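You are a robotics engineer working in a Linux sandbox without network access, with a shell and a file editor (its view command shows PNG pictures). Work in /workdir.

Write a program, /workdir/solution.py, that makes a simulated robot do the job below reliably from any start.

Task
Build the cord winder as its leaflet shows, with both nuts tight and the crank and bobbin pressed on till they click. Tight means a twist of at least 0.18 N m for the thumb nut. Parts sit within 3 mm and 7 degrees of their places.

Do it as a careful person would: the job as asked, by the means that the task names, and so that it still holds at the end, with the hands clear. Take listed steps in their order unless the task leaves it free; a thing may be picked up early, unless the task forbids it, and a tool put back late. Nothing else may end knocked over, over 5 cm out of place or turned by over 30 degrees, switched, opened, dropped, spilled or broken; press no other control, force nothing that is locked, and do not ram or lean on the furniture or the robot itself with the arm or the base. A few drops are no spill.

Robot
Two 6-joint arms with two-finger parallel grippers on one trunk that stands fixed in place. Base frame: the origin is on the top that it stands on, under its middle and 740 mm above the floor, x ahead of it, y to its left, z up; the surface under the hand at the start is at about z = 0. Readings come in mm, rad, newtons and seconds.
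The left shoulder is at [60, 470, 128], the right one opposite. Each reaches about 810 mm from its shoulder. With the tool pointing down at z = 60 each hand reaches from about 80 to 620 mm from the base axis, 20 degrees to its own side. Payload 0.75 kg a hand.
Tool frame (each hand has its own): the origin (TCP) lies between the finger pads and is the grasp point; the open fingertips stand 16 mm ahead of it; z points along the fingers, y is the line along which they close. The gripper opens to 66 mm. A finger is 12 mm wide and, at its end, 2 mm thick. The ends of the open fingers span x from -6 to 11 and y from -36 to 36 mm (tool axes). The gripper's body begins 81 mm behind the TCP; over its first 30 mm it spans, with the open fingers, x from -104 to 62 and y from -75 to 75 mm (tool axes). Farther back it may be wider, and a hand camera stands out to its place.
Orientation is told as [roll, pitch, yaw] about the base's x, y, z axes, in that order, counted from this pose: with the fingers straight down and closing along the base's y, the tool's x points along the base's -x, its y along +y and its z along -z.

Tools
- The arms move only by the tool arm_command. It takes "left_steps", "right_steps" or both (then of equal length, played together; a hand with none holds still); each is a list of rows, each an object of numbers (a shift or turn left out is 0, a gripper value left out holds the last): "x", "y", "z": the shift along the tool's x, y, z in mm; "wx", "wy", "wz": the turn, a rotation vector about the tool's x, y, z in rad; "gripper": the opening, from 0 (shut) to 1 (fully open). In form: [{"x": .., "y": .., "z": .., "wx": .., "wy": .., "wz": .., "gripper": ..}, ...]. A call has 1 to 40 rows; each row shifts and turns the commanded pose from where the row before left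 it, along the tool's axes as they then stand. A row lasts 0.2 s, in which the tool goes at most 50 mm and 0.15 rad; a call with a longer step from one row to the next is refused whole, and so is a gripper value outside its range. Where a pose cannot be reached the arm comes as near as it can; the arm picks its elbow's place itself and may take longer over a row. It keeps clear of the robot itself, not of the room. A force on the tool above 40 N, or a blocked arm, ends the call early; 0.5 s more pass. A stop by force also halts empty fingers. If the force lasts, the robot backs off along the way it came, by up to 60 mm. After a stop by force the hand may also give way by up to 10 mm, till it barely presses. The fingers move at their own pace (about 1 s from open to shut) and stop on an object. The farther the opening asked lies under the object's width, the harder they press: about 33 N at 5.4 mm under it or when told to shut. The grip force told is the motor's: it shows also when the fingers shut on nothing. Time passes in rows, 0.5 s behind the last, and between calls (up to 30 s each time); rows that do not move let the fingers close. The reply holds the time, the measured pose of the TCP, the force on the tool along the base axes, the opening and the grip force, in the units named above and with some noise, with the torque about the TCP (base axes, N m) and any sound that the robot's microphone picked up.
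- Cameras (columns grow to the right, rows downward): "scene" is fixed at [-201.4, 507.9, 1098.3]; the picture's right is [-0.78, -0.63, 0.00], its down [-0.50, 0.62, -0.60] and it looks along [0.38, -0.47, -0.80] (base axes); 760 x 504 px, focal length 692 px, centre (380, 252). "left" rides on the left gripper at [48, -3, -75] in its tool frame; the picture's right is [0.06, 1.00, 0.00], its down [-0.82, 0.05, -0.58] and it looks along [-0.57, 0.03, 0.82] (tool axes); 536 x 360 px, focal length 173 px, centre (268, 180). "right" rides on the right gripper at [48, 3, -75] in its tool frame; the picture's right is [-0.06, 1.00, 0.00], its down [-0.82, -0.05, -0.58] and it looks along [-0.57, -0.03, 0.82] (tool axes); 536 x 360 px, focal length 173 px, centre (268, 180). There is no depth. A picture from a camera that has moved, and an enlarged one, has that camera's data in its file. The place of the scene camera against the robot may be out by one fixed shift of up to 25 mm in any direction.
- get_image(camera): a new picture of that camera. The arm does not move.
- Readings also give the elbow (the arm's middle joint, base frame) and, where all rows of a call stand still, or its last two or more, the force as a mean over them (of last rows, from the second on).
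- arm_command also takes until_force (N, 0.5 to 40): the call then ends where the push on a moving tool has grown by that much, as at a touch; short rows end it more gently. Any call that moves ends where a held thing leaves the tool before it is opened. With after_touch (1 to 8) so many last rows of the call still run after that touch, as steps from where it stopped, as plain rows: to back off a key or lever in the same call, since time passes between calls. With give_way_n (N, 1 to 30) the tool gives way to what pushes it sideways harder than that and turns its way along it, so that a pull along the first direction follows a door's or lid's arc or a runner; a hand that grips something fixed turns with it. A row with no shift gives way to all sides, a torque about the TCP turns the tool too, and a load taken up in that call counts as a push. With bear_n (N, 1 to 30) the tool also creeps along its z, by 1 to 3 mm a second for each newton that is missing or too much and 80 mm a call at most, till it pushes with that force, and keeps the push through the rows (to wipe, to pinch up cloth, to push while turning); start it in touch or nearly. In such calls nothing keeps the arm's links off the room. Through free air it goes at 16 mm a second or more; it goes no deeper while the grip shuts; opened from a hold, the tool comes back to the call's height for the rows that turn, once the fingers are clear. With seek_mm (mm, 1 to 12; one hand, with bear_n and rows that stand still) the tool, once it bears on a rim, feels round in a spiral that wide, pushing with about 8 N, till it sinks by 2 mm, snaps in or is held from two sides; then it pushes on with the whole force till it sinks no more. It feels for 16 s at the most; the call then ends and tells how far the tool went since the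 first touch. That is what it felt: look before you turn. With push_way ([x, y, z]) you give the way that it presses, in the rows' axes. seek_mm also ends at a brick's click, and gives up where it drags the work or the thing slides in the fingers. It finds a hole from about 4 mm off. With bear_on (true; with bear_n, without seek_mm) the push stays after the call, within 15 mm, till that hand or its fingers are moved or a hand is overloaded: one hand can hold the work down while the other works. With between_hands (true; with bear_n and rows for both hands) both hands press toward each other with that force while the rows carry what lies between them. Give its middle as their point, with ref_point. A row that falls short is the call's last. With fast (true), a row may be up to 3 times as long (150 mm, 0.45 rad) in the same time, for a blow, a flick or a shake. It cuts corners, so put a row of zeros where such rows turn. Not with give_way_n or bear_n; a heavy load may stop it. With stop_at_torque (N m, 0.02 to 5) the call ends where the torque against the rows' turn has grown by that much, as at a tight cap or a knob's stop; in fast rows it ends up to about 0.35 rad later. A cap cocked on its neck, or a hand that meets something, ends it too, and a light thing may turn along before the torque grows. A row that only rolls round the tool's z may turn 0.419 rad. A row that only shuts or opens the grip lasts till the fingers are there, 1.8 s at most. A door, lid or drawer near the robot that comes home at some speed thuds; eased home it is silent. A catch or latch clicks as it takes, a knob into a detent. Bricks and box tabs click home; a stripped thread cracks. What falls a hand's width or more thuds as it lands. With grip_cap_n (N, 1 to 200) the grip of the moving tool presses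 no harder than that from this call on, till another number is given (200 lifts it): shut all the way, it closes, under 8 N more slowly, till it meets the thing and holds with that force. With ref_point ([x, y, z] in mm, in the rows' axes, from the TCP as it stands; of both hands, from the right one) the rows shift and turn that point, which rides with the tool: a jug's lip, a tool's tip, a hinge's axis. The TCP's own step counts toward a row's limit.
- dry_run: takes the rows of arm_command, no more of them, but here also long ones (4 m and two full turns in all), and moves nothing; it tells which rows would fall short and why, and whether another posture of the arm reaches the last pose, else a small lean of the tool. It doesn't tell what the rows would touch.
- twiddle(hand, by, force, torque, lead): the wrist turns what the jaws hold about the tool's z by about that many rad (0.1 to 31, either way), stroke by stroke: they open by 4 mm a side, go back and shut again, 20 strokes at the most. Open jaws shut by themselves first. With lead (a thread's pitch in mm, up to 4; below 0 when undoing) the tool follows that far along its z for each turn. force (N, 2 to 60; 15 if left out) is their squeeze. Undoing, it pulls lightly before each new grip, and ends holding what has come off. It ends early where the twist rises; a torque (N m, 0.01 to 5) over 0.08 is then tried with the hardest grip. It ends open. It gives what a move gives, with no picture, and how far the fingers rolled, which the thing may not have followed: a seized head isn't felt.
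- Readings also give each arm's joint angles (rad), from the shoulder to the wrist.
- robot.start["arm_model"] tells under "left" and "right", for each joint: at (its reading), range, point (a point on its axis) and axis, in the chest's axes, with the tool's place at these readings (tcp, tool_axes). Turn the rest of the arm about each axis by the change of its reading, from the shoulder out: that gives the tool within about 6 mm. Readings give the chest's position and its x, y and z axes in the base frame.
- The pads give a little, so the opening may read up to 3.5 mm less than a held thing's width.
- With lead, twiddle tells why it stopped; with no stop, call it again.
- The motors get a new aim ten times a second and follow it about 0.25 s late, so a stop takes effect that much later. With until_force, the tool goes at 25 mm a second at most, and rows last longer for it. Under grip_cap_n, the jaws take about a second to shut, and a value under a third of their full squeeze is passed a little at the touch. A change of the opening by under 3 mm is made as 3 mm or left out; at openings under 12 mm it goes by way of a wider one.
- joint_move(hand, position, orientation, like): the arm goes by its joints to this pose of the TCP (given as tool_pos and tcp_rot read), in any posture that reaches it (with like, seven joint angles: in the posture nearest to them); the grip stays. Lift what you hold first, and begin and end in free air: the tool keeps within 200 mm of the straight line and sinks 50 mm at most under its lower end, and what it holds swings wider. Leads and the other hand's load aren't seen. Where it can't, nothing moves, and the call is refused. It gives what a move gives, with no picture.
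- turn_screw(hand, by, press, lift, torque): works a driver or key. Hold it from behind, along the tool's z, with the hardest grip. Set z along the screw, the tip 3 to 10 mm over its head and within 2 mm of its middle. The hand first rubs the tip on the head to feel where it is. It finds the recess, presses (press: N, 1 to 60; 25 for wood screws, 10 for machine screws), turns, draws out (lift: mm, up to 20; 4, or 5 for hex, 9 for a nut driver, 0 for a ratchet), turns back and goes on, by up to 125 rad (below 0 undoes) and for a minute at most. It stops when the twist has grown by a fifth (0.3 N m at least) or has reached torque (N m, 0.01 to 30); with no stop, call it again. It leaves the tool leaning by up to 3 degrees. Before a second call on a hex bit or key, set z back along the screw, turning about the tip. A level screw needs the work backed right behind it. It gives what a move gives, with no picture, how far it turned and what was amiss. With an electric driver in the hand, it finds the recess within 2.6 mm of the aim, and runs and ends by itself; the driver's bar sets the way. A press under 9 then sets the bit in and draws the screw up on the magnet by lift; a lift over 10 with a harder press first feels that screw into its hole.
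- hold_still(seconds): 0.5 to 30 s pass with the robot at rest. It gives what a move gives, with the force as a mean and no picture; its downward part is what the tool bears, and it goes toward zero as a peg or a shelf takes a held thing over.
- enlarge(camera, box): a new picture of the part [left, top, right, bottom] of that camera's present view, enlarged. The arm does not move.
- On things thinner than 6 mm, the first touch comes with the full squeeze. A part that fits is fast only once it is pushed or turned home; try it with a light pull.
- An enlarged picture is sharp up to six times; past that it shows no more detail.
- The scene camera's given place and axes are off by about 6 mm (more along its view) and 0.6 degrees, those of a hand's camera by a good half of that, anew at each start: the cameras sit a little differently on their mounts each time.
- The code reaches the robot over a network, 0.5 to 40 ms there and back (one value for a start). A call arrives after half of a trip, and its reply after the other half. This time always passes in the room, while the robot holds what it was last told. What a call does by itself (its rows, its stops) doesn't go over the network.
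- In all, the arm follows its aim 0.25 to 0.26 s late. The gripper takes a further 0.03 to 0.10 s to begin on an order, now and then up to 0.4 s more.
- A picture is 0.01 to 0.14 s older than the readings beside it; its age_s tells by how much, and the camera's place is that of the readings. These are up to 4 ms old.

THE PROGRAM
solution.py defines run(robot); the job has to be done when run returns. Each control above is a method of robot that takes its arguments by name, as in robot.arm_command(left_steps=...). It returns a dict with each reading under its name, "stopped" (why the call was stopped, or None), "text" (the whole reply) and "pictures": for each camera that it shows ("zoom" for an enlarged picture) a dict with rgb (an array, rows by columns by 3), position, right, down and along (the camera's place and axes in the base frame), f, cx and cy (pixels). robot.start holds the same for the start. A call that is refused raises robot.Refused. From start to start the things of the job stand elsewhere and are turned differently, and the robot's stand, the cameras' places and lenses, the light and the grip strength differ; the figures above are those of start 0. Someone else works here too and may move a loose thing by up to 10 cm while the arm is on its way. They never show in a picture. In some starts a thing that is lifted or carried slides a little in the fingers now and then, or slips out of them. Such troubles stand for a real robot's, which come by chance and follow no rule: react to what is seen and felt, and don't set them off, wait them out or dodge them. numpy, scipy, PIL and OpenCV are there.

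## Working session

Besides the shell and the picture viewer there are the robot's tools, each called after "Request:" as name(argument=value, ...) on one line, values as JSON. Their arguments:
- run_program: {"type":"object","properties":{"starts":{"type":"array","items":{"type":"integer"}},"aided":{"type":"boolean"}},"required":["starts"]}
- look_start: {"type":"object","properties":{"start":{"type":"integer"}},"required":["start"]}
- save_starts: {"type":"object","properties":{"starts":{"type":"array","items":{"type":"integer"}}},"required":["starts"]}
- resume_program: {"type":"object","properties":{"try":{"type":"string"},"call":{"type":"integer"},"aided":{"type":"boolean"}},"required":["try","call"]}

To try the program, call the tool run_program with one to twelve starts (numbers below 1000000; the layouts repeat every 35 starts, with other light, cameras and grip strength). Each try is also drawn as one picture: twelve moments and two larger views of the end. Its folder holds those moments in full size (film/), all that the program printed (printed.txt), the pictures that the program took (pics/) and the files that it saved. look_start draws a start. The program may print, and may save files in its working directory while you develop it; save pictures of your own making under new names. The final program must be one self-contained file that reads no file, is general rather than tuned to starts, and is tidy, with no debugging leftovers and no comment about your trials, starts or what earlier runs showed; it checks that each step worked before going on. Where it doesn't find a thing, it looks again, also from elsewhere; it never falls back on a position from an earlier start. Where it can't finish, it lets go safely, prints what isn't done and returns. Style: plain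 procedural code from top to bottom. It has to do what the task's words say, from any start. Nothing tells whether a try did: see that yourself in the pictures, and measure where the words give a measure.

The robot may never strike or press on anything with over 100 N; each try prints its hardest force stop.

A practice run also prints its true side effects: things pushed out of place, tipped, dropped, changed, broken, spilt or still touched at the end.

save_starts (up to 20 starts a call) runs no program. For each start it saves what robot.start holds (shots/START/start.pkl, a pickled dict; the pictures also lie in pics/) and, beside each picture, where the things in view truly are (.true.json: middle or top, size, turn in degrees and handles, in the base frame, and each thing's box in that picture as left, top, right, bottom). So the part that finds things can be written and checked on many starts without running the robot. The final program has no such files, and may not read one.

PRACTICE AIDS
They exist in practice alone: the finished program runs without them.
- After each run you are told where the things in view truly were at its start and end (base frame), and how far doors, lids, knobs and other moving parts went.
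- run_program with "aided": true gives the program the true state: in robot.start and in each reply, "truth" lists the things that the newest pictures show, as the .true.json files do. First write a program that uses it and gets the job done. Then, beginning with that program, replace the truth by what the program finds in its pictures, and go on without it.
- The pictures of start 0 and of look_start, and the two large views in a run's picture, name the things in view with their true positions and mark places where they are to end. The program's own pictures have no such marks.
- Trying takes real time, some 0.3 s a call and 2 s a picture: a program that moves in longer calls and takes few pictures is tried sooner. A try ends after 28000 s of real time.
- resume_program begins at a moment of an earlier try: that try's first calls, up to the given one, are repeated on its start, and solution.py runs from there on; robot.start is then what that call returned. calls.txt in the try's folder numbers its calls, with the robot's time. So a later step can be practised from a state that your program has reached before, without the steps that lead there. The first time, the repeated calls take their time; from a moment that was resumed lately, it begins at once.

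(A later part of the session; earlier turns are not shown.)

View /workdir/pics/a.png

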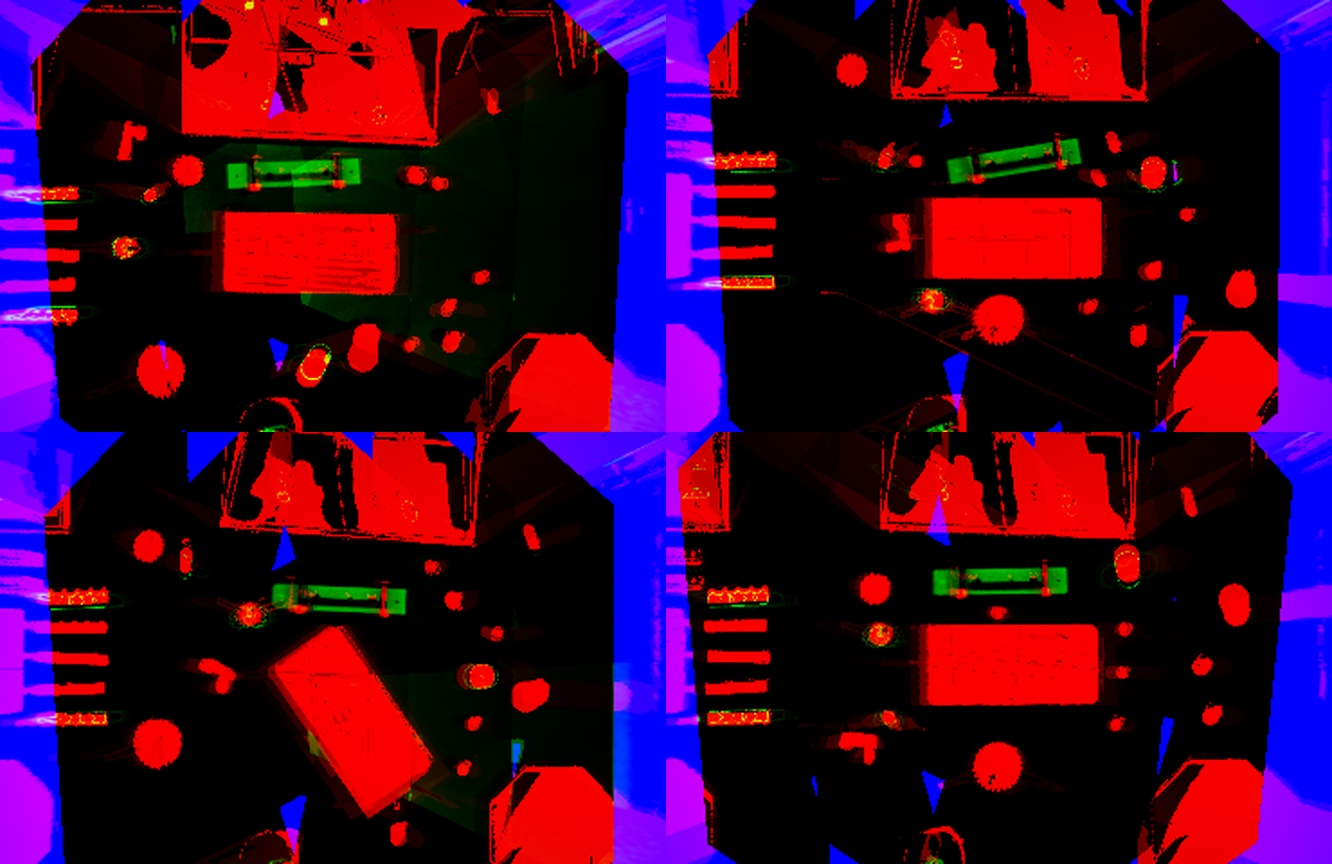

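```bash
cd /workdir && ls && wc -l src/*.py && cat src/10_geometry.py src/20_models.py
```

```text
__pycache__
boardp.pkl
boardp2.pkl
boardposes.pkl
build.sh
cal_11.pkl
cal_14.pkl
cal_15.pkl
cal_6.pkl
calposes.pkl
col.py
dev_geo.py
dev_hooks.py
dev_ref.py
dev_which.py
dv.py
exp.py
explib.py
lib.py
pics
res_4_left.pkl
res_4_right.pkl
res_9_left.pkl
res_9_right.pkl
runs
shots
solution.py
src
start0
t1.py
t10.py
t11.py
t12.py
t13.py
t14.py
t2.py
t3.py
t4.py
t5.py
t6.py
t7.py
t8.py
t9.py
util.py
  100 src/10_geometry.py
   24 src/20_models.py
  185 src/30_arms.py
  274 src/40_pictures.py
   53 src/50_calibration.py
  636 total
"""Builds the cord winder of the leaflet with two arms and their hand cameras.

Everything is found by fitting outlines of simple solid models to pictures.
Lengths are in mm, angles in rad, and a pose is a 4 x 4 matrix.
"""
import cv2
import numpy as np
from scipy.optimize import least_squares
from scipy.spatial import ConvexHull, cKDTree
from scipy.spatial.transform import Rotation

inv, norm, PI = np.linalg.inv, np.linalg.norm, np.pi


# ---------------------------------------------------------------- geometry

def turn(vector):
    return cv2.Rodrigues(np.array(vector, float))[0]


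def placed(rotation, position):
    result = np.eye(4)
    result[:3, :3], result[:3, 3] = rotation, position
    return result


def pose(x=0.0, y=0.0, z=0.0, rx=0.0, ry=0.0, rz=0.0):
    """A shift and a rotation vector as a pose."""
    return placed(turn([rx, ry, rz]), (x, y, z))


def numbers(frame):
    """The shift and the rotation vector of a pose."""
    return np.r_[frame[:3, 3], Rotation.from_matrix(frame[:3, :3]).as_rotvec()]


def moved(frame, points):
    return np.asarray(points, float) @ frame[:3, :3].T + frame[:3, 3]


def gap(a, b):
    """The shift and turn from pose a to pose b, along the base axes."""
    return numbers(placed(b[:3, :3] @ a[:3, :3].T, b[:3, 3] - a[:3, 3]))


def wrapped(angle, period=2 * PI):
    return (angle + period / 2) % period - period / 2


def heading(frame):
    return np.arctan2(frame[1, 0], frame[0, 0])


def tilt(frame):
    return np.arccos(np.clip(frame[2, 2], -1, 1))


def raised(frame, height):
    return pose(z=height) @ frame


def solid(points, paint):
    """The convex hull of some points, with its colour."""
    points = np.array(points, float)
    hull = ConvexHull(points)
    middle = points.mean(0)
    return dict(points=points, planes=np.unique(hull.equations.round(4), axis=0), paint=paint,
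                middle=middle, size=norm(points - middle, axis=1).max())


def lathe(profile, paint, x=0.0, y=0.0, sides=40):
    """A round solid from (radius, height) pairs."""
    angles = np.arange(sides) * 2 * PI / sides
    return solid([(x + r * np.cos(a), y + r * np.sin(a), z) for r, z in profile for a in angles], paint)


def drum(radius, low, high, paint, bevel=0.0, x=0.0, y=0.0):
    return lathe([(radius - bevel, low), (radius, low + bevel), (radius, high - bevel), (radius - bevel, high)],
                 paint, x, y)


def block(xs, ys, zs, paint, rounding=0.0):
    quarter = np.linspace(0, PI / 2, 4 if rounding else 1)
    corner = np.array([(np.cos(a) * np.cos(b), np.sin(a) * np.cos(b), np.sin(b)) for a in quarter for b in quarter])
    return solid(np.vstack([(xs[i], ys[j], zs[k]) + rounding * (corner - 1) * (2 * np.array([i, j, k]) - 1)
                            for i, j, k in np.ndindex(2, 2, 2)]), paint)


def corners(solids):
    return np.vstack([piece['points'] for piece in solids])


def clearance(points, obstacles):
    """About how far each point lies outside all the (solids, pose) obstacles."""
    least = np.full(len(points), np.inf)
    for solids, frame in obstacles:
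        local = moved(inv(frame), points)
        for piece in solids:
            least = np.minimum(least, (local @ piece['planes'][:, :3].T + piece['planes'][:, 3]).max(1))
    return least


# ---------------------------------------------------------------- models

DOWN = pose(ry=PI)
FINGER_TIP = 16.0


def finger(side):
    wedge = [(x, side * y, z) for xs, ys, z in (((-1.3, 8.7), (0, 1.57), FINGER_TIP), ((-19.2, 18.8), (4.65, 24.2), -35))
             for x in xs for y in ys]
    root = [(x, side * y, z) for x, z in ((-19.5, -35), (19, -35), (26, -41), (29, -50), (27, -57), (20, -81),
                                          (-25, -81), (-27, -55)) for y in (4.7, 26)]
    return [solid(wedge, 'finger'), solid(root, 'finger'), block((-25, 29), sorted((side * 20, side * 62)), (-81, -46), 'finger')]


FINGERS = {side: finger(side) for side in (1, -1)}

BOARD_TOP = 20.0
# Each pin: x, y, radius and the height of its tip, in the frame of the board.
PINS = dict(stud_a=(-118, 0, 2.95, 63), stud_b=(72, 0, 2.95, 63), large=(-63, 0, 2.93, 43), medium=(-5.4, 0, 2.93, 55),
            small=(31.2, 0, 2.93, 43), spool=(110, 34, 4.03, 66), guide=(110, -38, 2.98, 40))
SLAB = [block((-139.8, 139.8), (-61.86, 61.86), (2.2, BOARD_TOP), 'wood', 2.7)]
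BOARD = SLAB + [lathe([(r, BOARD_TOP), (r, tip - 2.7), (r - 0.75, tip)], 'steel', x, y, 20) for x, y, r, tip in PINS.values()]
```

```bash
cd /workdir && cat src/30_arms.py src/40_pictures.py
```

```text
# ---------------------------------------------------------------- arms

JOINTS = [0, 1, 3, 4, 5, 6]
# Half the dead band that friction gives each joint.
SLACK = np.array([0.0055, 0.016, 0.0095, 0.007, 0.008, 0.0065])
SWAY = np.array([0.014, -0.028, 0.017, 0.017, -0.017, 0.015])
FULL_OPENING = 66.0


def camera_pose(picture):
    u, _, v = np.linalg.svd(np.array([picture['right'], picture['down'], picture['along']], float).T)
    return placed(u @ v, picture['position'])


def read_tool(reply, hand):
    return placed(Rotation.from_euler('xyz', reply[hand + '_tcp_rot']).as_matrix() @ DOWN[:3, :3], reply[hand + '_tool_pos'])


def make_arm(robot, hand):
    model = robot.start['arm_model'][hand]
    chest = np.array(robot.start['chest position'])
    axes = np.array(model['axis'])[JOINTS]
    u, _, v = np.linalg.svd(np.array(model['tool_axes']).T)
    mount = inv(read_tool(robot.start, hand)) @ camera_pose(robot.start['pictures'][hand])
    arm = dict(robot=robot, hand=hand, at=np.array(model['at'])[JOINTS], range=np.array(model['range'])[JOINTS],
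               points=np.array(model['point'])[JOINTS] + chest, axes=axes / norm(axes, axis=1)[:, None],
               tool=placed(u @ v, model['tcp'] + chest), errors=np.zeros(11), mount=mount,
               f=robot.start['pictures'][hand]['f'], hold=None, load=None)
    arm['shoulder'] = arm['points'][1]
    read(arm, robot.start)
    anchor(arm)
    return arm


def chain(arm, q):
    """The tool's pose as the robot reckons it, and the Jacobian there."""
    frame, points, axes = np.eye(4), [], []
    for point, axis, angle in zip(arm['points'], arm['axes'], q - arm['at']):
        points.append(moved(frame, point))
        axes.append(frame[:3, :3] @ axis)
        rotation = turn(axis * angle)
        frame = frame @ placed(rotation, point - rotation @ point)
    frame = frame @ arm['tool']
    return frame, np.c_[np.cross(axes, frame[:3, 3] - points), axes].T


def true_chain(arm, q):
    """Like chain, with the joint offsets, the bending and the lean of the stand that were measured."""
    errors = arm['errors']
    levers = np.sin([q[1], q[1] + q[2], q[1] + q[2] + q[4]])
    bending = errors[6:9] * [0.6 * levers[0] + 0.4 * levers[1], levers[1] + 0.2 * levers[2], levers[2]]
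    frame, jacobian = chain(arm, q + errors[:6] + [0, bending[0], bending[1], 0, bending[2], 0])
    return pose(rx=errors[9], ry=errors[10]) @ frame, jacobian


def tool_pose(arm):
    return true_chain(arm, arm['q'])[0]


def solve(arm, goal, q=None, model=true_chain):
    """Joint angles that put the tool at the goal, or None if there are none nearby."""
    if q is None:
        out = goal[:3, 3] - 200 * goal[:3, 2] - arm['shoulder']
        azimuth = np.arctan2(out[1], out[0])
        spread = np.arccos(min(norm(out) / 606, 0.98))
        upper = np.arctan2(norm(out[:2]), out[2]) - spread
        q = np.array([azimuth, upper, 2 * spread, 0, PI - upper - 2 * spread, 0])
        q[5] = numbers(inv(chain(arm, q)[0]) @ goal)[5]
    for _ in range(15):
        frame, jacobian = model(arm, q)
        step = np.linalg.lstsq(jacobian, gap(frame, goal), rcond=None)[0]
        largest = abs(step).max()
        q = q + step * min(1, 0.5 / (largest + 1e-12))
        if largest < 2e-4:
            return q
    return None


def reachable(arm, goal):
    """Joint angles for the goal if it lies comfortably within the arm's reach, else None."""
    if norm(goal[:3, 3] - 200 * goal[:3, 2] - arm['shoulder']) > 582:
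        return None
    q = solve(arm, goal)
    if q is None:
        return None
    q[5] = wrapped(q[5])
    inside = (q > arm['range'][:, 0] + 0.12).all() and (q < arm['range'][:, 1] - 0.12).all()
    return q if inside and q[4] > 0.3 and abs(q[3]) < 1.6 else None


def droop(q):
    """How far the joints hang past their aim under the arm's weight."""
    return np.array([0, 0.014 + 0.011 * np.sin(q[1]), 0.008, 0, 0, 0])


def read(arm, reply):
    hand = arm['hand']
    q = np.array(reply[hand + '_joint angles'])[JOINTS]
    finer = solve(arm, read_tool(reply, hand), q, chain)
    arm['q'] = q if finer is None else finer
    arm['opening'] = reply[hand + '_opening']
    arm['force'] = np.array(reply.get(hand + '_mean force', reply[hand + '_contact_force']))
    arm['reply'] = reply


def anchor(arm):
    """Takes the arm to be at rest in the middle of its dead band, and counts the next moves from there."""
    arm['aim'] = arm['q'] - droop(arm['q'])
    arm['told'] = chain(arm, arm['aim'])[0]


def drive(arm, aims, opening=None, **options):
    """Sends one row for each joint aim. Returns whether all of them ran."""
    rows = []
    for aim in aims:
        step = numbers(inv(arm['told']) @ chain(arm, aim)[0])
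        step = np.r_[step[:3].round(1), step[3:].round(4)]
        arm['told'] = arm['told'] @ pose(*step)
        rows.append(dict(zip(('x', 'y', 'z', 'wx', 'wy', 'wz'), step.tolist())))
    arm['aim'] = aims[-1]
    if opening is not None:
        rows[0]['gripper'] = float(np.clip(opening / FULL_OPENING, 0, 1))
    for first in range(0, len(rows), 40):
        read(arm, arm['robot'].arm_command(**{arm['hand'] + '_steps': rows[first:first + 40]}, **options))
        if arm['reply']['stopped']:
            anchor(arm)
            return False
    return True


def swaying(aim, sway=SWAY):
    """Aims that swing ever less about one aim, which leaves the joints in the middle of their dead bands."""
    return [aim + sway * (1 - i / 10) * (-1) ** (i // 2) for i in range(8)] + [aim]


def line(arm, start, end, via=None, pace=30.0):
    """Joint angles, a row apart, that take the tool from start to end: straight, or curved toward via."""
    a, b = (true_chain(arm, q)[0] for q in (start, end))
    via = (a[:3, 3] + b[:3, 3]) / 2 if via is None else via
    length = 2 * max(norm(via - a[:3, 3]), norm(via - b[:3, 3]))
    swing = sum(abs(numbers(inv(true_chain(arm, start + (end - start) * s)[0])
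                            @ true_chain(arm, start + (end - start) * (s + 0.25))[0])[3:]) for s in np.arange(4) / 4)
    count = int(max(length / pace, norm(swing) / 0.11)) + 2
    speeds = np.minimum(np.minimum(np.arange(count) + 1, count - np.arange(count)), 2)
    path = [start]
    for s in np.cumsum(speeds) / speeds.sum():
        goal = true_chain(arm, start + (end - start) * s)[0]
        goal[:3, 3] = (1 - s) ** 2 * a[:3, 3] + 2 * s * (1 - s) * via + s ** 2 * b[:3, 3]
        path.append(solve(arm, goal, path[-1]))
        if path[-1] is None:
            return None


def follow(arm, path, calm=True, opening=None):
    """Drives along a path, leading each joint by its dead band, and comes to rest at the end."""
    lead = SLACK * np.clip((path[1:] - path[:-1]) / 0.002, -1, 1)
    aims = [q - droop(q) + extra for q, extra in zip(path[1:], lead)]
    rest = path[-1] - droop(path[-1])
    return drive(arm, aims + (swaying(rest) if calm else [aims[-1], rest]), opening)


def slide(arm, goal, calm=False, opening=None, pace=12.0):
    """Moves the tool straight to a pose nearby."""
    end = solve(arm, goal, arm['q'])
    path = None if end is None else line(arm, arm['q'], end, pace=pace)
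    if path is None:
        raise RuntimeError('a pose is out of reach')
    return follow(arm, path, calm, opening)


def settle(arm, goal, within):
    """Corrects the tool's pose in free air till it reads close to the goal."""
    end = solve(arm, goal, arm['q'])
    for _ in range(6):
        error = gap(tool_pose(arm), goal)
        if norm(error[:3]) < within and norm(error[3:]) < 0.015:
            break
        drive(arm, swaying(arm['aim'] + (end - arm['q']) * (1.0 if norm(error[:3]) > 2 else 0.7)))


def set_fingers(arm, opening):
    drive(arm, [arm['aim']], opening)


# ---------------------------------------------------------------- pictures

WIDTH, HEIGHT = 536, 360
WIDE = [(0, 0, 268, 180), (268, 0, 536, 180), (134, 120, 402, 300)]
CELL = 3.0
GRID = np.dstack(np.meshgrid(np.arange(0, 720, CELL), np.arange(-660, 450, CELL)))


def snap(arm, boxes):
    """Enlarged pictures of these parts of the hand camera's view, taken at rest."""
    read(arm, arm['robot'].hold_still(seconds=0.5))
    tiles = []
    for box in boxes:
        picture = arm['robot'].enlarge(camera=arm['hand'], box=[float(edge) for edge in box])['pictures']['zoom']
        tiles.append(posed(dict(rgb=picture['rgb'], f=picture['f'], centre=np.array([picture['cx'], picture['cy']]),
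                                q=arm['q'], opening=arm['opening'], hand=arm['hand']), arm))
    return tiles


def posed(tile, arm):
    tile['tool'] = true_chain(arm, tile['q'])[0]
    tile['camera'] = tile['tool'] @ arm['mount']
    tile['fingers'] = fingers_at(tile['tool'], tile['opening'])
    return tile


def fingers_at(tool, opening):
    return [(FINGERS[side], tool @ pose(y=side * opening / 2)) for side in (1, -1)]


def pixels(tile, points):
    """Where points of the base frame lie in a picture."""
    local = moved(inv(tile['camera']), points)
    return local[..., :2] / np.maximum(local[..., 2:], 1.0) * tile['f'] + tile['centre']


def on_level(tile, spots, height):
    """Where the rays through some pixels meet a level plane."""
    spots = np.atleast_2d(spots)
    rays = np.c_[(spots - tile['centre']) / tile['f'], np.ones(len(spots))] @ tile['camera'][:3, :3].T
    eye = tile['camera'][:3, 3]
    return eye + rays * ((height - eye[2]) / np.minimum(rays[:, 2], -0.02))[:, None]


def box_around(arm, points, margin):
    """The part of the camera's view that shows these points of the base frame as large as it can."""
    view = dict(camera=tool_pose(arm) @ arm['mount'], f=arm['f'], centre=np.array([WIDTH, HEIGHT]) / 2)
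    spots = np.clip(pixels(view, points), 0, [WIDTH, HEIGHT])
    low, high = spots.min(0) - margin, spots.max(0) + margin
    size = np.array([WIDTH, HEIGHT]) * np.clip(((high - low) / [WIDTH, HEIGHT]).max(), 1 / 6, 0.75)
    corner = np.clip((low + high - size) / 2, 0, [WIDTH, HEIGHT] - size)
    return (*corner, *(corner + size))


def sample(image, spots, border=cv2.BORDER_CONSTANT):
    return cv2.remap(image, (spots - 0.5).astype(np.float32), None, cv2.INTER_LINEAR, borderMode=border)


def stencil(tile, things, paint=None):
    """The pixels that some (solids, pose) things cover; with paint, those where that colour is in front."""
    mask = np.zeros(tile['rgb'].shape[:2], np.uint8)
    eye = tile['camera'][:3, 3]
    pieces = [(norm(moved(frame, piece['middle']) - eye), piece, frame) for solids, frame in things for piece in solids]
    for _, piece, frame in sorted(pieces, key=lambda entry: -entry[0]):
        spots = np.clip(pixels(tile, moved(frame, piece['points'])) - 0.5, -20000, 20000)
        cv2.fillConvexPoly(mask, cv2.convexHull((spots * 16).astype(np.int32)), int(paint in (None, piece['paint'])), shift=4)
    return mask


def grown(mask, by):
    return cv2.dilate(mask, cv2.getStructuringElement(cv2.MORPH_ELLIPSE, (2 * by + 1, 2 * by + 1)))


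# Hue and its tolerance in degrees, and the least and most saturation, all against the grey of the table.
PAINTS = dict(wood=(-43, 19, 0.2, 0.9), pale=(-55, 16, 0.25, 0.95), brass=(-74, 19, 0.3, 1.7), yellow=(-83, 11, 0.7, 9),
              red=(-5, 17, 0.5, 9), pink=(23, 15, 0.35, 9), purple=(59, 16, 0.35, 9), blue=(129, 18, 0.35, 9),
              teal=(180, 18, 0.3, 9), green=(-138, 18, 0.3, 9))


def tinted(tile):
    """Adds each pixel's colour and brightness against the table, and whether the fingers hide it."""
    if 'light' not in tile:
        logs = np.log(cv2.GaussianBlur(tile['rgb'].astype(np.float32), (0, 0), 0.8) + 4)
        colour, light = logs[..., [0, 2]] - logs[..., [1]], logs.mean(2)
        hidden = grown(stencil(tile, tile['fingers']), int(tile['f'] / 45)) > 0
        grey = np.array([0, -0.04])
        for limit in (0.2, 0.1, 0.06):
            plain = ((norm(colour[::4, ::4] - grey, axis=2) < limit) & (light[::4, ::4] > 4.1) & ~hidden[::4, ::4])
            if plain.mean() > 0.02:
                grey = np.median(colour[::4, ::4][plain], axis=0)
        colour = (colour - grey).astype(np.float32)
        level = np.median(light[::4, ::4][plain]) if plain.any() else 5.0
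        table = (np.where(plain, light[::4, ::4], level) * 40).astype(np.uint8)
        table = cv2.resize(cv2.medianBlur(table, 2 * int(tile['f'] / 28) + 1), (WIDTH, HEIGHT)) / np.float32(40)
        tile.update(colour=colour, strength=norm(colour, axis=2), light=light - table, glare=light - level, hidden=hidden,
                    hue=np.degrees(np.arctan2(colour[..., 1], colour[..., 0])))
    return tile


def painted(tile, paint):
    """The pixels that have a part's colour."""
    tinted(tile)
    if paint == 'white':
        mask = (tile['light'] > 0.2) & (tile['strength'] < 0.22)
    elif paint == 'black':
        mask = (tile['light'] < -0.75) & (tile['strength'] < 0.25)
    else:
        hue, tolerance, least, most = PAINTS[paint]
        mask = (abs(wrapped(tile['hue'] - hue, 360)) < tolerance) & (tile['strength'] > least) & (tile['strength'] < most)
    return (mask & ~tile['hidden']).astype(np.uint8)


def contour(piece, eye, step):
    """Points along a convex solid's outline as seen from the eye, and the outward normals there."""
    planes = piece['planes']
    ahead = -planes[np.argmax(planes[:, :3] @ eye + planes[:, 3]), :3]
    across = np.cross(ahead, np.eye(3)[np.argmin(abs(ahead))])
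    rays = piece['points'] - eye
    spots = np.c_[rays @ across, rays @ np.cross(ahead, across)] / (rays @ ahead)[:, None]
    ring = cv2.convexHull((1000 * (spots - spots.mean(0))).astype(np.float32), returnPoints=False).ravel()
    sides = piece['points'][np.roll(ring, -1)] - piece['points'][ring]
    normals = np.cross(rays[ring], sides)
    lengths = norm(normals, axis=1) / norm(rays[ring], axis=1) + 1e-9
    ends = np.r_[0, np.cumsum(lengths)]
    stations = np.arange(step / 2, ends[-1], step)
    side = np.searchsorted(ends, stations) - 1
    points = piece['points'][ring[side]] + ((stations - ends[side]) / lengths[side])[:, None] * sides[side]
    normals = normals[side] / (norm(normals[side], axis=1)[:, None] + 1e-12)
    return points, normals * np.sign(((points - piece['middle']) * normals).sum(1))[:, None]


def crossing(piece, eye, rays, margin):
    """How far along each ray it enters and leaves a solid that is grown by the margin."""
    rate = rays @ piece['planes'][:, :3].T
    along = (margin - piece['planes'][:, :3] @ eye - piece['planes'][:, 3]) / np.where(abs(rate) < 1e-9, 1e-9, rate)
    return np.where(rate < 0, along, -np.inf).max(1), np.where(rate >= 0, along, np.inf).min(1)


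def outline(solids, frame, camera, screens, step):
    """The visible outline of a model: points, normals and the index of the solid, in the model's own frame."""
    contours = [contour(piece, moved(inv(frame), camera[:3, 3]), step) for piece in solids]
    points, normals = (np.vstack(column) for column in zip(*contours))
    owner = np.concatenate([np.full(len(ring), index) for index, (ring, _) in enumerate(contours)])
    paints = np.array([piece['paint'] for piece in solids])[owner]
    seen = np.ones(len(points), bool)
    for number, (pieces, where) in enumerate([(solids, frame)] + screens):
        margin = 1.2 if number else 0.15
        eye = moved(inv(where), camera[:3, 3])
        rays = moved(inv(where) @ frame, points) - eye
        directions = rays / norm(rays, axis=1)[:, None]
        for index, piece in enumerate(pieces):
            offset = piece['middle'] - eye
            near = seen & (offset @ offset - (directions @ offset) ** 2 < (piece['size'] + 2 * margin) ** 2)
            if number == 0:
                near &= owner != index
            if near.any():
                enter, leave = crossing(piece, eye, rays[near], margin)
                seen[near] = ~((enter < leave) & (leave > 0) & ((enter < 1) | (paints[near] == piece['paint'])))
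    return points[seen], normals[seen], owner[seen]


def edges(tile, spots, normals, shrink):
    """Offsets and strengths of the edges that cross short lines through the spots, in pixels of a shrunk picture."""
    if ('soft', shrink) not in tile:
        tile['soft', shrink] = cv2.GaussianBlur(np.sqrt(tile['rgb'].astype(np.float32) + 8), (0, 0), 0.7 * shrink)
    offsets = np.arange(-10.0, 11.0)
    lines = spots[:, None] + normals[:, None] * offsets[:, None] * shrink
    aside = (normals @ [[0, 1], [-1, 0]])[:, None] * 1.5 * shrink
    values = sum(sample(tile['soft', shrink], lines + k * aside, cv2.BORDER_REPLICATE) for k in (-1, 0, 1)) / 3
    change = (values[:, 2:] - values[:, :-2]) / 2
    grey = change.mean(2, keepdims=True)
    slope = np.sqrt(grey[..., 0] ** 2 + 4 * ((change - grey) ** 2).sum(2))
    before, here, after = slope[:, :-2], slope[:, 1:-1], slope[:, 2:]
    peak = (here > before) & (here >= after) & (here > 0.05)
    where = offsets[2:-2] + peak * 0.5 * (before - after) / np.minimum(before - 2 * here + after, -1e-6)
    return where, peak * here ** 2 / (here ** 2 + 0.15 ** 2) * np.sqrt(here / (slope.max(1, keepdims=True) + 1e-6))


def matches(points, normals, frame, tile, reach):
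    """For the outline points that a picture shows: the lines along which they were sought, and the edges found."""
    view = inv(tile['camera']) @ frame
    local = moved(view, points)
    spots = local[:, :2] / np.maximum(local[:, 2:], 1.0) * tile['f'] + tile['centre']
    shown = np.flatnonzero((local[:, 2] > 10) & (spots > 3).all(1) & (spots < [WIDTH - 3, HEIGHT - 3]).all(1))
    if len(shown) == 0:
        return None
    across = (normals[shown] @ view[:3, :3].T)[:, :2]
    across /= norm(across, axis=1)[:, None]
    span = reach * tile['f'] / np.median(local[shown, 2])
    shrink = int(np.ceil(span / 9))
    where, strength = edges(tile, spots[shown], across, shrink)
    return dict(tile=tile, shown=shown, across=across, f=tile['f'] / shrink, span=span / shrink, where=where,
                strength=strength, start=((spots[shown] - tile['centre']) * across).sum(1) / shrink)


def pull(match, points, frame, sharpness):
    """How the edges pull on the outline: Jacobian, residual and weight of each point, and the scale of the residual."""
    view = inv(match['tile']['camera']) @ frame
    local = moved(view, points)
    slant = (local[:, :2] * match['across']).sum(1) / local[:, 2]
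    offset = slant * match['f'] - match['start']
    width = max(match['span'] / sharpness, 0.8)
    votes = match['strength'] * np.exp(-0.5 * ((match['where'] - offset[:, None]) / width) ** 2)
    total = votes.sum(1)
    gradient = np.c_[match['across'], -slant] * (match['f'] / local[:, 2:]) @ view[:3, :3]
    residual = (votes * match['where']).sum(1) / (total + 1e-9) - offset
    return np.c_[gradient, np.cross(points, gradient)], residual, total / (total + 0.15), 3 * width


def fit(solids, guess, tiles, screens, spread, reaches, step=1.0):
    """Moves a model till its outline lies on the edges in some pictures that were taken from one place.

    spread tells how far the guess may be off along and about the model's axes, and reaches how far
    edges are sought in each round. Returns the pose and, for each solid, how well edges bear it out.
    """
    frame, stiffness = guess, 1 / np.array(spread, float) ** 2
    for reach in reaches:
        points, normals, owner = outline(solids, frame, tiles[0]['camera'], screens + tiles[0]['fingers'], step)
        found = [match for match in (matches(points, normals, frame, tile, reach) for tile in tiles) if match]
        if not found:
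            return guess, np.zeros(0), np.zeros(0, int)
        for sharpness in (2, 2.5, 3.2, 4, 5):
            system, push, weights = np.diag(stiffness), -stiffness * numbers(inv(guess) @ frame), []
            for match in found:
                jacobian, residual, weight, scale = pull(match, points[match['shown']], frame, sharpness)
                system = system + (jacobian.T * weight) @ jacobian / scale ** 2
                push = push + jacobian.T @ (weight * residual) / scale ** 2
                weights.append(weight)
            frame = frame @ pose(*np.linalg.solve(system, push))
    return frame, np.concatenate(weights), owner[np.concatenate([match['shown'] for match in found])]


def top_view(tiles, evidence, height):
    """The mean evidence of some pictures on a level grid, and how many of them see each cell."""
    points = np.dstack([GRID, np.full(GRID.shape[:2], height)])
    total, count = np.zeros((2,) + GRID.shape[:2], np.float32)
    for tile in tiles:
        spots = pixels(tile, points)
        seen = sample(np.float32(~tinted(tile)['hidden']), spots) * (moved(inv(tile['camera']), points)[..., 2] > 30)
        seen *= np.minimum(1, 300 / norm(points - tile['camera'][:3, 3], axis=2)) ** 4
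        total += seen * sample(np.float32(evidence(tile)), spots)
        count += seen
    return total / (count + 0.02), count


def rectangle(image, length, width, rim, turns):
    """The pose and contrast of the rectangle in a top view that stands out most from its rim."""
    best, middle = (-np.inf, None), np.array(image.shape[::-1]) // 2
    side = int(norm(image.shape))
    inner, outer = (tuple(2 * round((size + extra) / CELL / 2) + 1 for size in (length, width)) for extra in (0, 2 * rim))
    for angle in turns:
        back = np.c_[turn([0, 0, angle])[:2, :2], middle - turn([0, 0, angle])[:2, :2] @ [side // 2, side // 2]]
        turned = cv2.warpAffine(image, back, (side, side), flags=cv2.INTER_LINEAR | cv2.WARP_INVERSE_MAP)
        inside, around = (cv2.boxFilter(turned, -1, size, normalize=False) for size in (inner, outer))
        contrast = inside / np.prod(inner) - (around - inside) / (np.prod(outer) - np.prod(inner))
        _, score, _, spot = cv2.minMaxLoc(contrast)
        if score > best[0]:
            best = score, pose(*(GRID[0, 0] + back @ [*spot, 1] * CELL), rz=angle)
    return best[1], best[0]


def clutter(tile):
    """The pixels that show anything but bare table."""
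    light = tinted(tile)['light']
    steps = cv2.morphologyEx(light, cv2.MORPH_GRADIENT, np.ones((3, 3), np.uint8)) > 0.16
    return (tile['strength'] > 0.17) | (light < -0.75) | (light > 0.2) | steps


def glassy(tile):
    """How much each pixel has of the cover's faint blue tint."""
    colour = tinted(tile)['colour']
    return np.clip((colour @ [-0.93, 0.37] - 0.02) / 0.1, 0, 1) * (tile['strength'] < 0.35)
```

```bash
cd /workdir && cat src/00*.py; cat src/50_calibration.py; cat dv.py dev_hooks.py dev_which.py build.sh util.py
```

```text
# ---------------------------------------------------------------- the board, and the arms' own errors

def fit_mount(arm, tiles):
    """Finds the camera's place on the hand from the outline of the open fingers."""
    wedges = [solid(FINGERS[side][0]['points'] + [0, side * tiles[0]['opening'] / 2, 0], 'finger') for side in (1, -1)]
    views = [dict(tile, camera=arm['mount'], fingers=[]) for tile in tiles]
    frame, support, owner = fit(wedges, np.eye(4), views, [], [4, 4, 4, 0.005, 0.005, 0.005], (8, 5, 3, 1.5, 0.8), 2.0)
    arm['mount'] = inv(frame) @ arm['mount']
    return support.mean()


def spot_board(tiles, screens=()):
    """The rough pose of the board, by its colour and size; which end is which stays open."""
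    wood, _ = top_view(tiles, lambda tile: painted(tile, 'wood'), BOARD_TOP - 4)
    frame, contrast = rectangle(wood, 280, 124, 30, np.radians(np.arange(0, 180, 3)))
    return frame if contrast > 0.3 else None


def fit_board(tiles, guess, screens, reaches, spread=(20, 20, 20, 0.08, 0.08, 0.1)):
    """The board's pose, and how well the edges bear out its slab and its pins."""
    frame = guess
    if len(reaches) > 3:
        frame = fit(SLAB, guess, tiles, screens, spread, reaches[:-3], 3.0)[0]
    frame, support, owner = fit(BOARD, frame, tiles, screens, spread, reaches[-3:], 1.5)
    slab, pins = support[owner == 0], support[owner > 0]
    return frame, slab.sum() / (len(slab) + 10), pins.sum() / (len(pins) + 10)


def fit_errors(arms, sightings, board):
    """Adjusts the errors of both arms, their cameras' places and the board's pose to sightings of the board."""
    mounts = {hand: arm['finger_mount'] for hand, arm in arms.items()}
    each = np.r_[0.015, 0.015, 0.015, 0.04, 0.04, 0.04, 0.01, 0.01, 0.005, 0.008, 0.008, [0.4] * 3, [0.003] * 3]
    scale = np.r_[each, each, 30, 30, 0.1]

    def apply(scaled):
        values = scaled * scale
        for arm, own in zip(arms.values(), values[:-3].reshape(2, -1)):
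            arm['errors'], arm['mount'] = own[:11], pose(*own[11:]) @ mounts[arm['hand']]
        return board @ pose(values[-3], values[-2], rz=values[-1])

    def misfit(scaled):
        frame = apply(scaled)
        return np.array([numbers(inv(frame) @ true_chain(arms[hand], q)[0] @ arms[hand]['mount'] @ seen)
                         for hand, q, seen in sightings]) / [0.4, 0.4, 0.5, 0.004, 0.003, 0.002]

    def tempered(scaled):
        residual = misfit(scaled)
        return np.r_[(residual / (1 + (residual ** 2).mean(1, keepdims=True) / 4) ** 0.35).ravel(), scaled]

    result = least_squares(tempered, np.zeros(len(scale)), diff_step=None, max_nfev=15).x
    return apply(result), np.sqrt((misfit(result) ** 2).mean(1))
import pickle,types,time,json,sys
from lib import *
from util import sheet
from PIL import Image
np.set_printoptions(precision=2,suppress=True,linewidth=200)
def quad(ts): return np.vstack([np.hstack([t['rgb'] for t in ts[i:i+2]]) for i in (0,2)])
def truth_of(s):
    T=json.load(open('/workdir/shots/%d/pics/000_scene.true.json'%s)); return T if isinstance(T,list) else T['things']
def load(s,run='010'):
    D=pickle.load(open('/workdir/runs/%s_start%d/s.pkl'%(run,s),'rb'))
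    r=types.SimpleNamespace(start=D['start']); return D,{h:make_arm(r,h) for h in('left','right')}
def fresh(D,arms):
    for g in D['survey']+D['cal']+D['fingers']:
        for t in g: posed(t,arms[t['hand']])
def draw(tile,solids,T,screens=[],img=None,col=(0,255,0),step=0.5,gamma=1):
    img=(255*(tile['rgb']/255.)**gamma).astype(np.uint8) if img is None else img
    P,N,o=outline(solids,T,tile['camera'],screens,step)
    for u in pixels(tile,moved(T,P)):
        if 0<=u[0]<img.shape[1] and 0<=u[1]<img.shape[0]: img[int(u[1]),int(u[0])]=col
    return img

import pickle, time
from PIL import Image
STARTS={0: [287.9, 8.6, 214.6, 321.1, -430.4, 241.6], 1: [396.4, 469.6, 276.4, 257.6, -378.2, 281.6], 2: [288.5, 8.3, 214.6, 350.0, -276.4, 262.9], 3: [397.0, 470.7, 279.6, 348.8, -396.5, 284.9], 4: [395.9, 469.4, 203.7, 320.6, -306.5, 344.7], 5: [288.4, 9.8, 213.8, 383.7, -285.0, 248.5], 6: [347.7, 59.6, 213.7, 291.3, -199.7, 277.0], 7: [395.9, 470.8, 203.8, 342.3, -335.2, 309.6], 8: [396.5, 469.5, 251.3, 352.3, -370.2, 256.8], 9: [395.3, 469.2, 203.0, 316.9, -394.4, 311.7], 10: [395.5, 470.5, 203.5, 286.1, -304.2, 318.8], 11: [395.2, 470.7, 203.2, 300.5, -291.0, 325.0], 12: [395.4, 469.4, 203.4, 288.6, -389.3, 311.1], 13: [288.6, -1.2, 214.0, 335.5, -419.3, 338.7], 14: [288.5, -4.1, 217.7, 275.2, -315.5, 337.5], 15: [395.7, 469.5, 203.5, 265.1, -324.0, 341.9], 16: [396.9, 469.4, 286.6, 355.4, -453.6, 292.3], 17: [344.2, 76.0, 214.3, 310.2, -280.8, 276.1], 18: [395.0, 469.0, 203.1, 285.4, -403.7, 345.4], 19: [397.2, 470.8, 286.9, 303.9, -413.9, 293.1]}
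def which(robot):
    v=np.array(robot.start["left_tool_pos"]+robot.start["right_tool_pos"]); return min(STARTS,key=lambda s:np.abs(v-STARTS[s]).sum())
#!/bin/bash
# build.sh            -> final solution.py
# build.sh exp.py     -> solution.py with dev helpers and an experiment appended
cd /workdir
cat src/*.py > lib.py
if [ -n "$1" ]; then cat lib.py dev_which.py dev_hooks.py "$1" > solution.py; else cp lib.py solution.py; fi
python3 -m py_compile solution.py
from PIL import Image
import numpy as np
def sheet(fs,out,cols=2,scale=1.0):
    ims=[Image.open(f) if isinstance(f,str) else Image.fromarray(f) for f in fs]
    if scale!=1: ims=[i.resize((int(i.width*scale),int(i.height*scale)),Image.LANCZOS) for i in ims]
    w=max(i.width for i in ims);h=max(i.height for i in ims)
    rows=(len(ims)+cols-1)//cols
    S=Image.new('RGB',(w*cols,h*rows))
    for k,i in enumerate(ims): S.paste(i,((k%cols)*w,(k//cols)*h))
    S.save(out)cat: 'src/00*.py': No such file or directory
```

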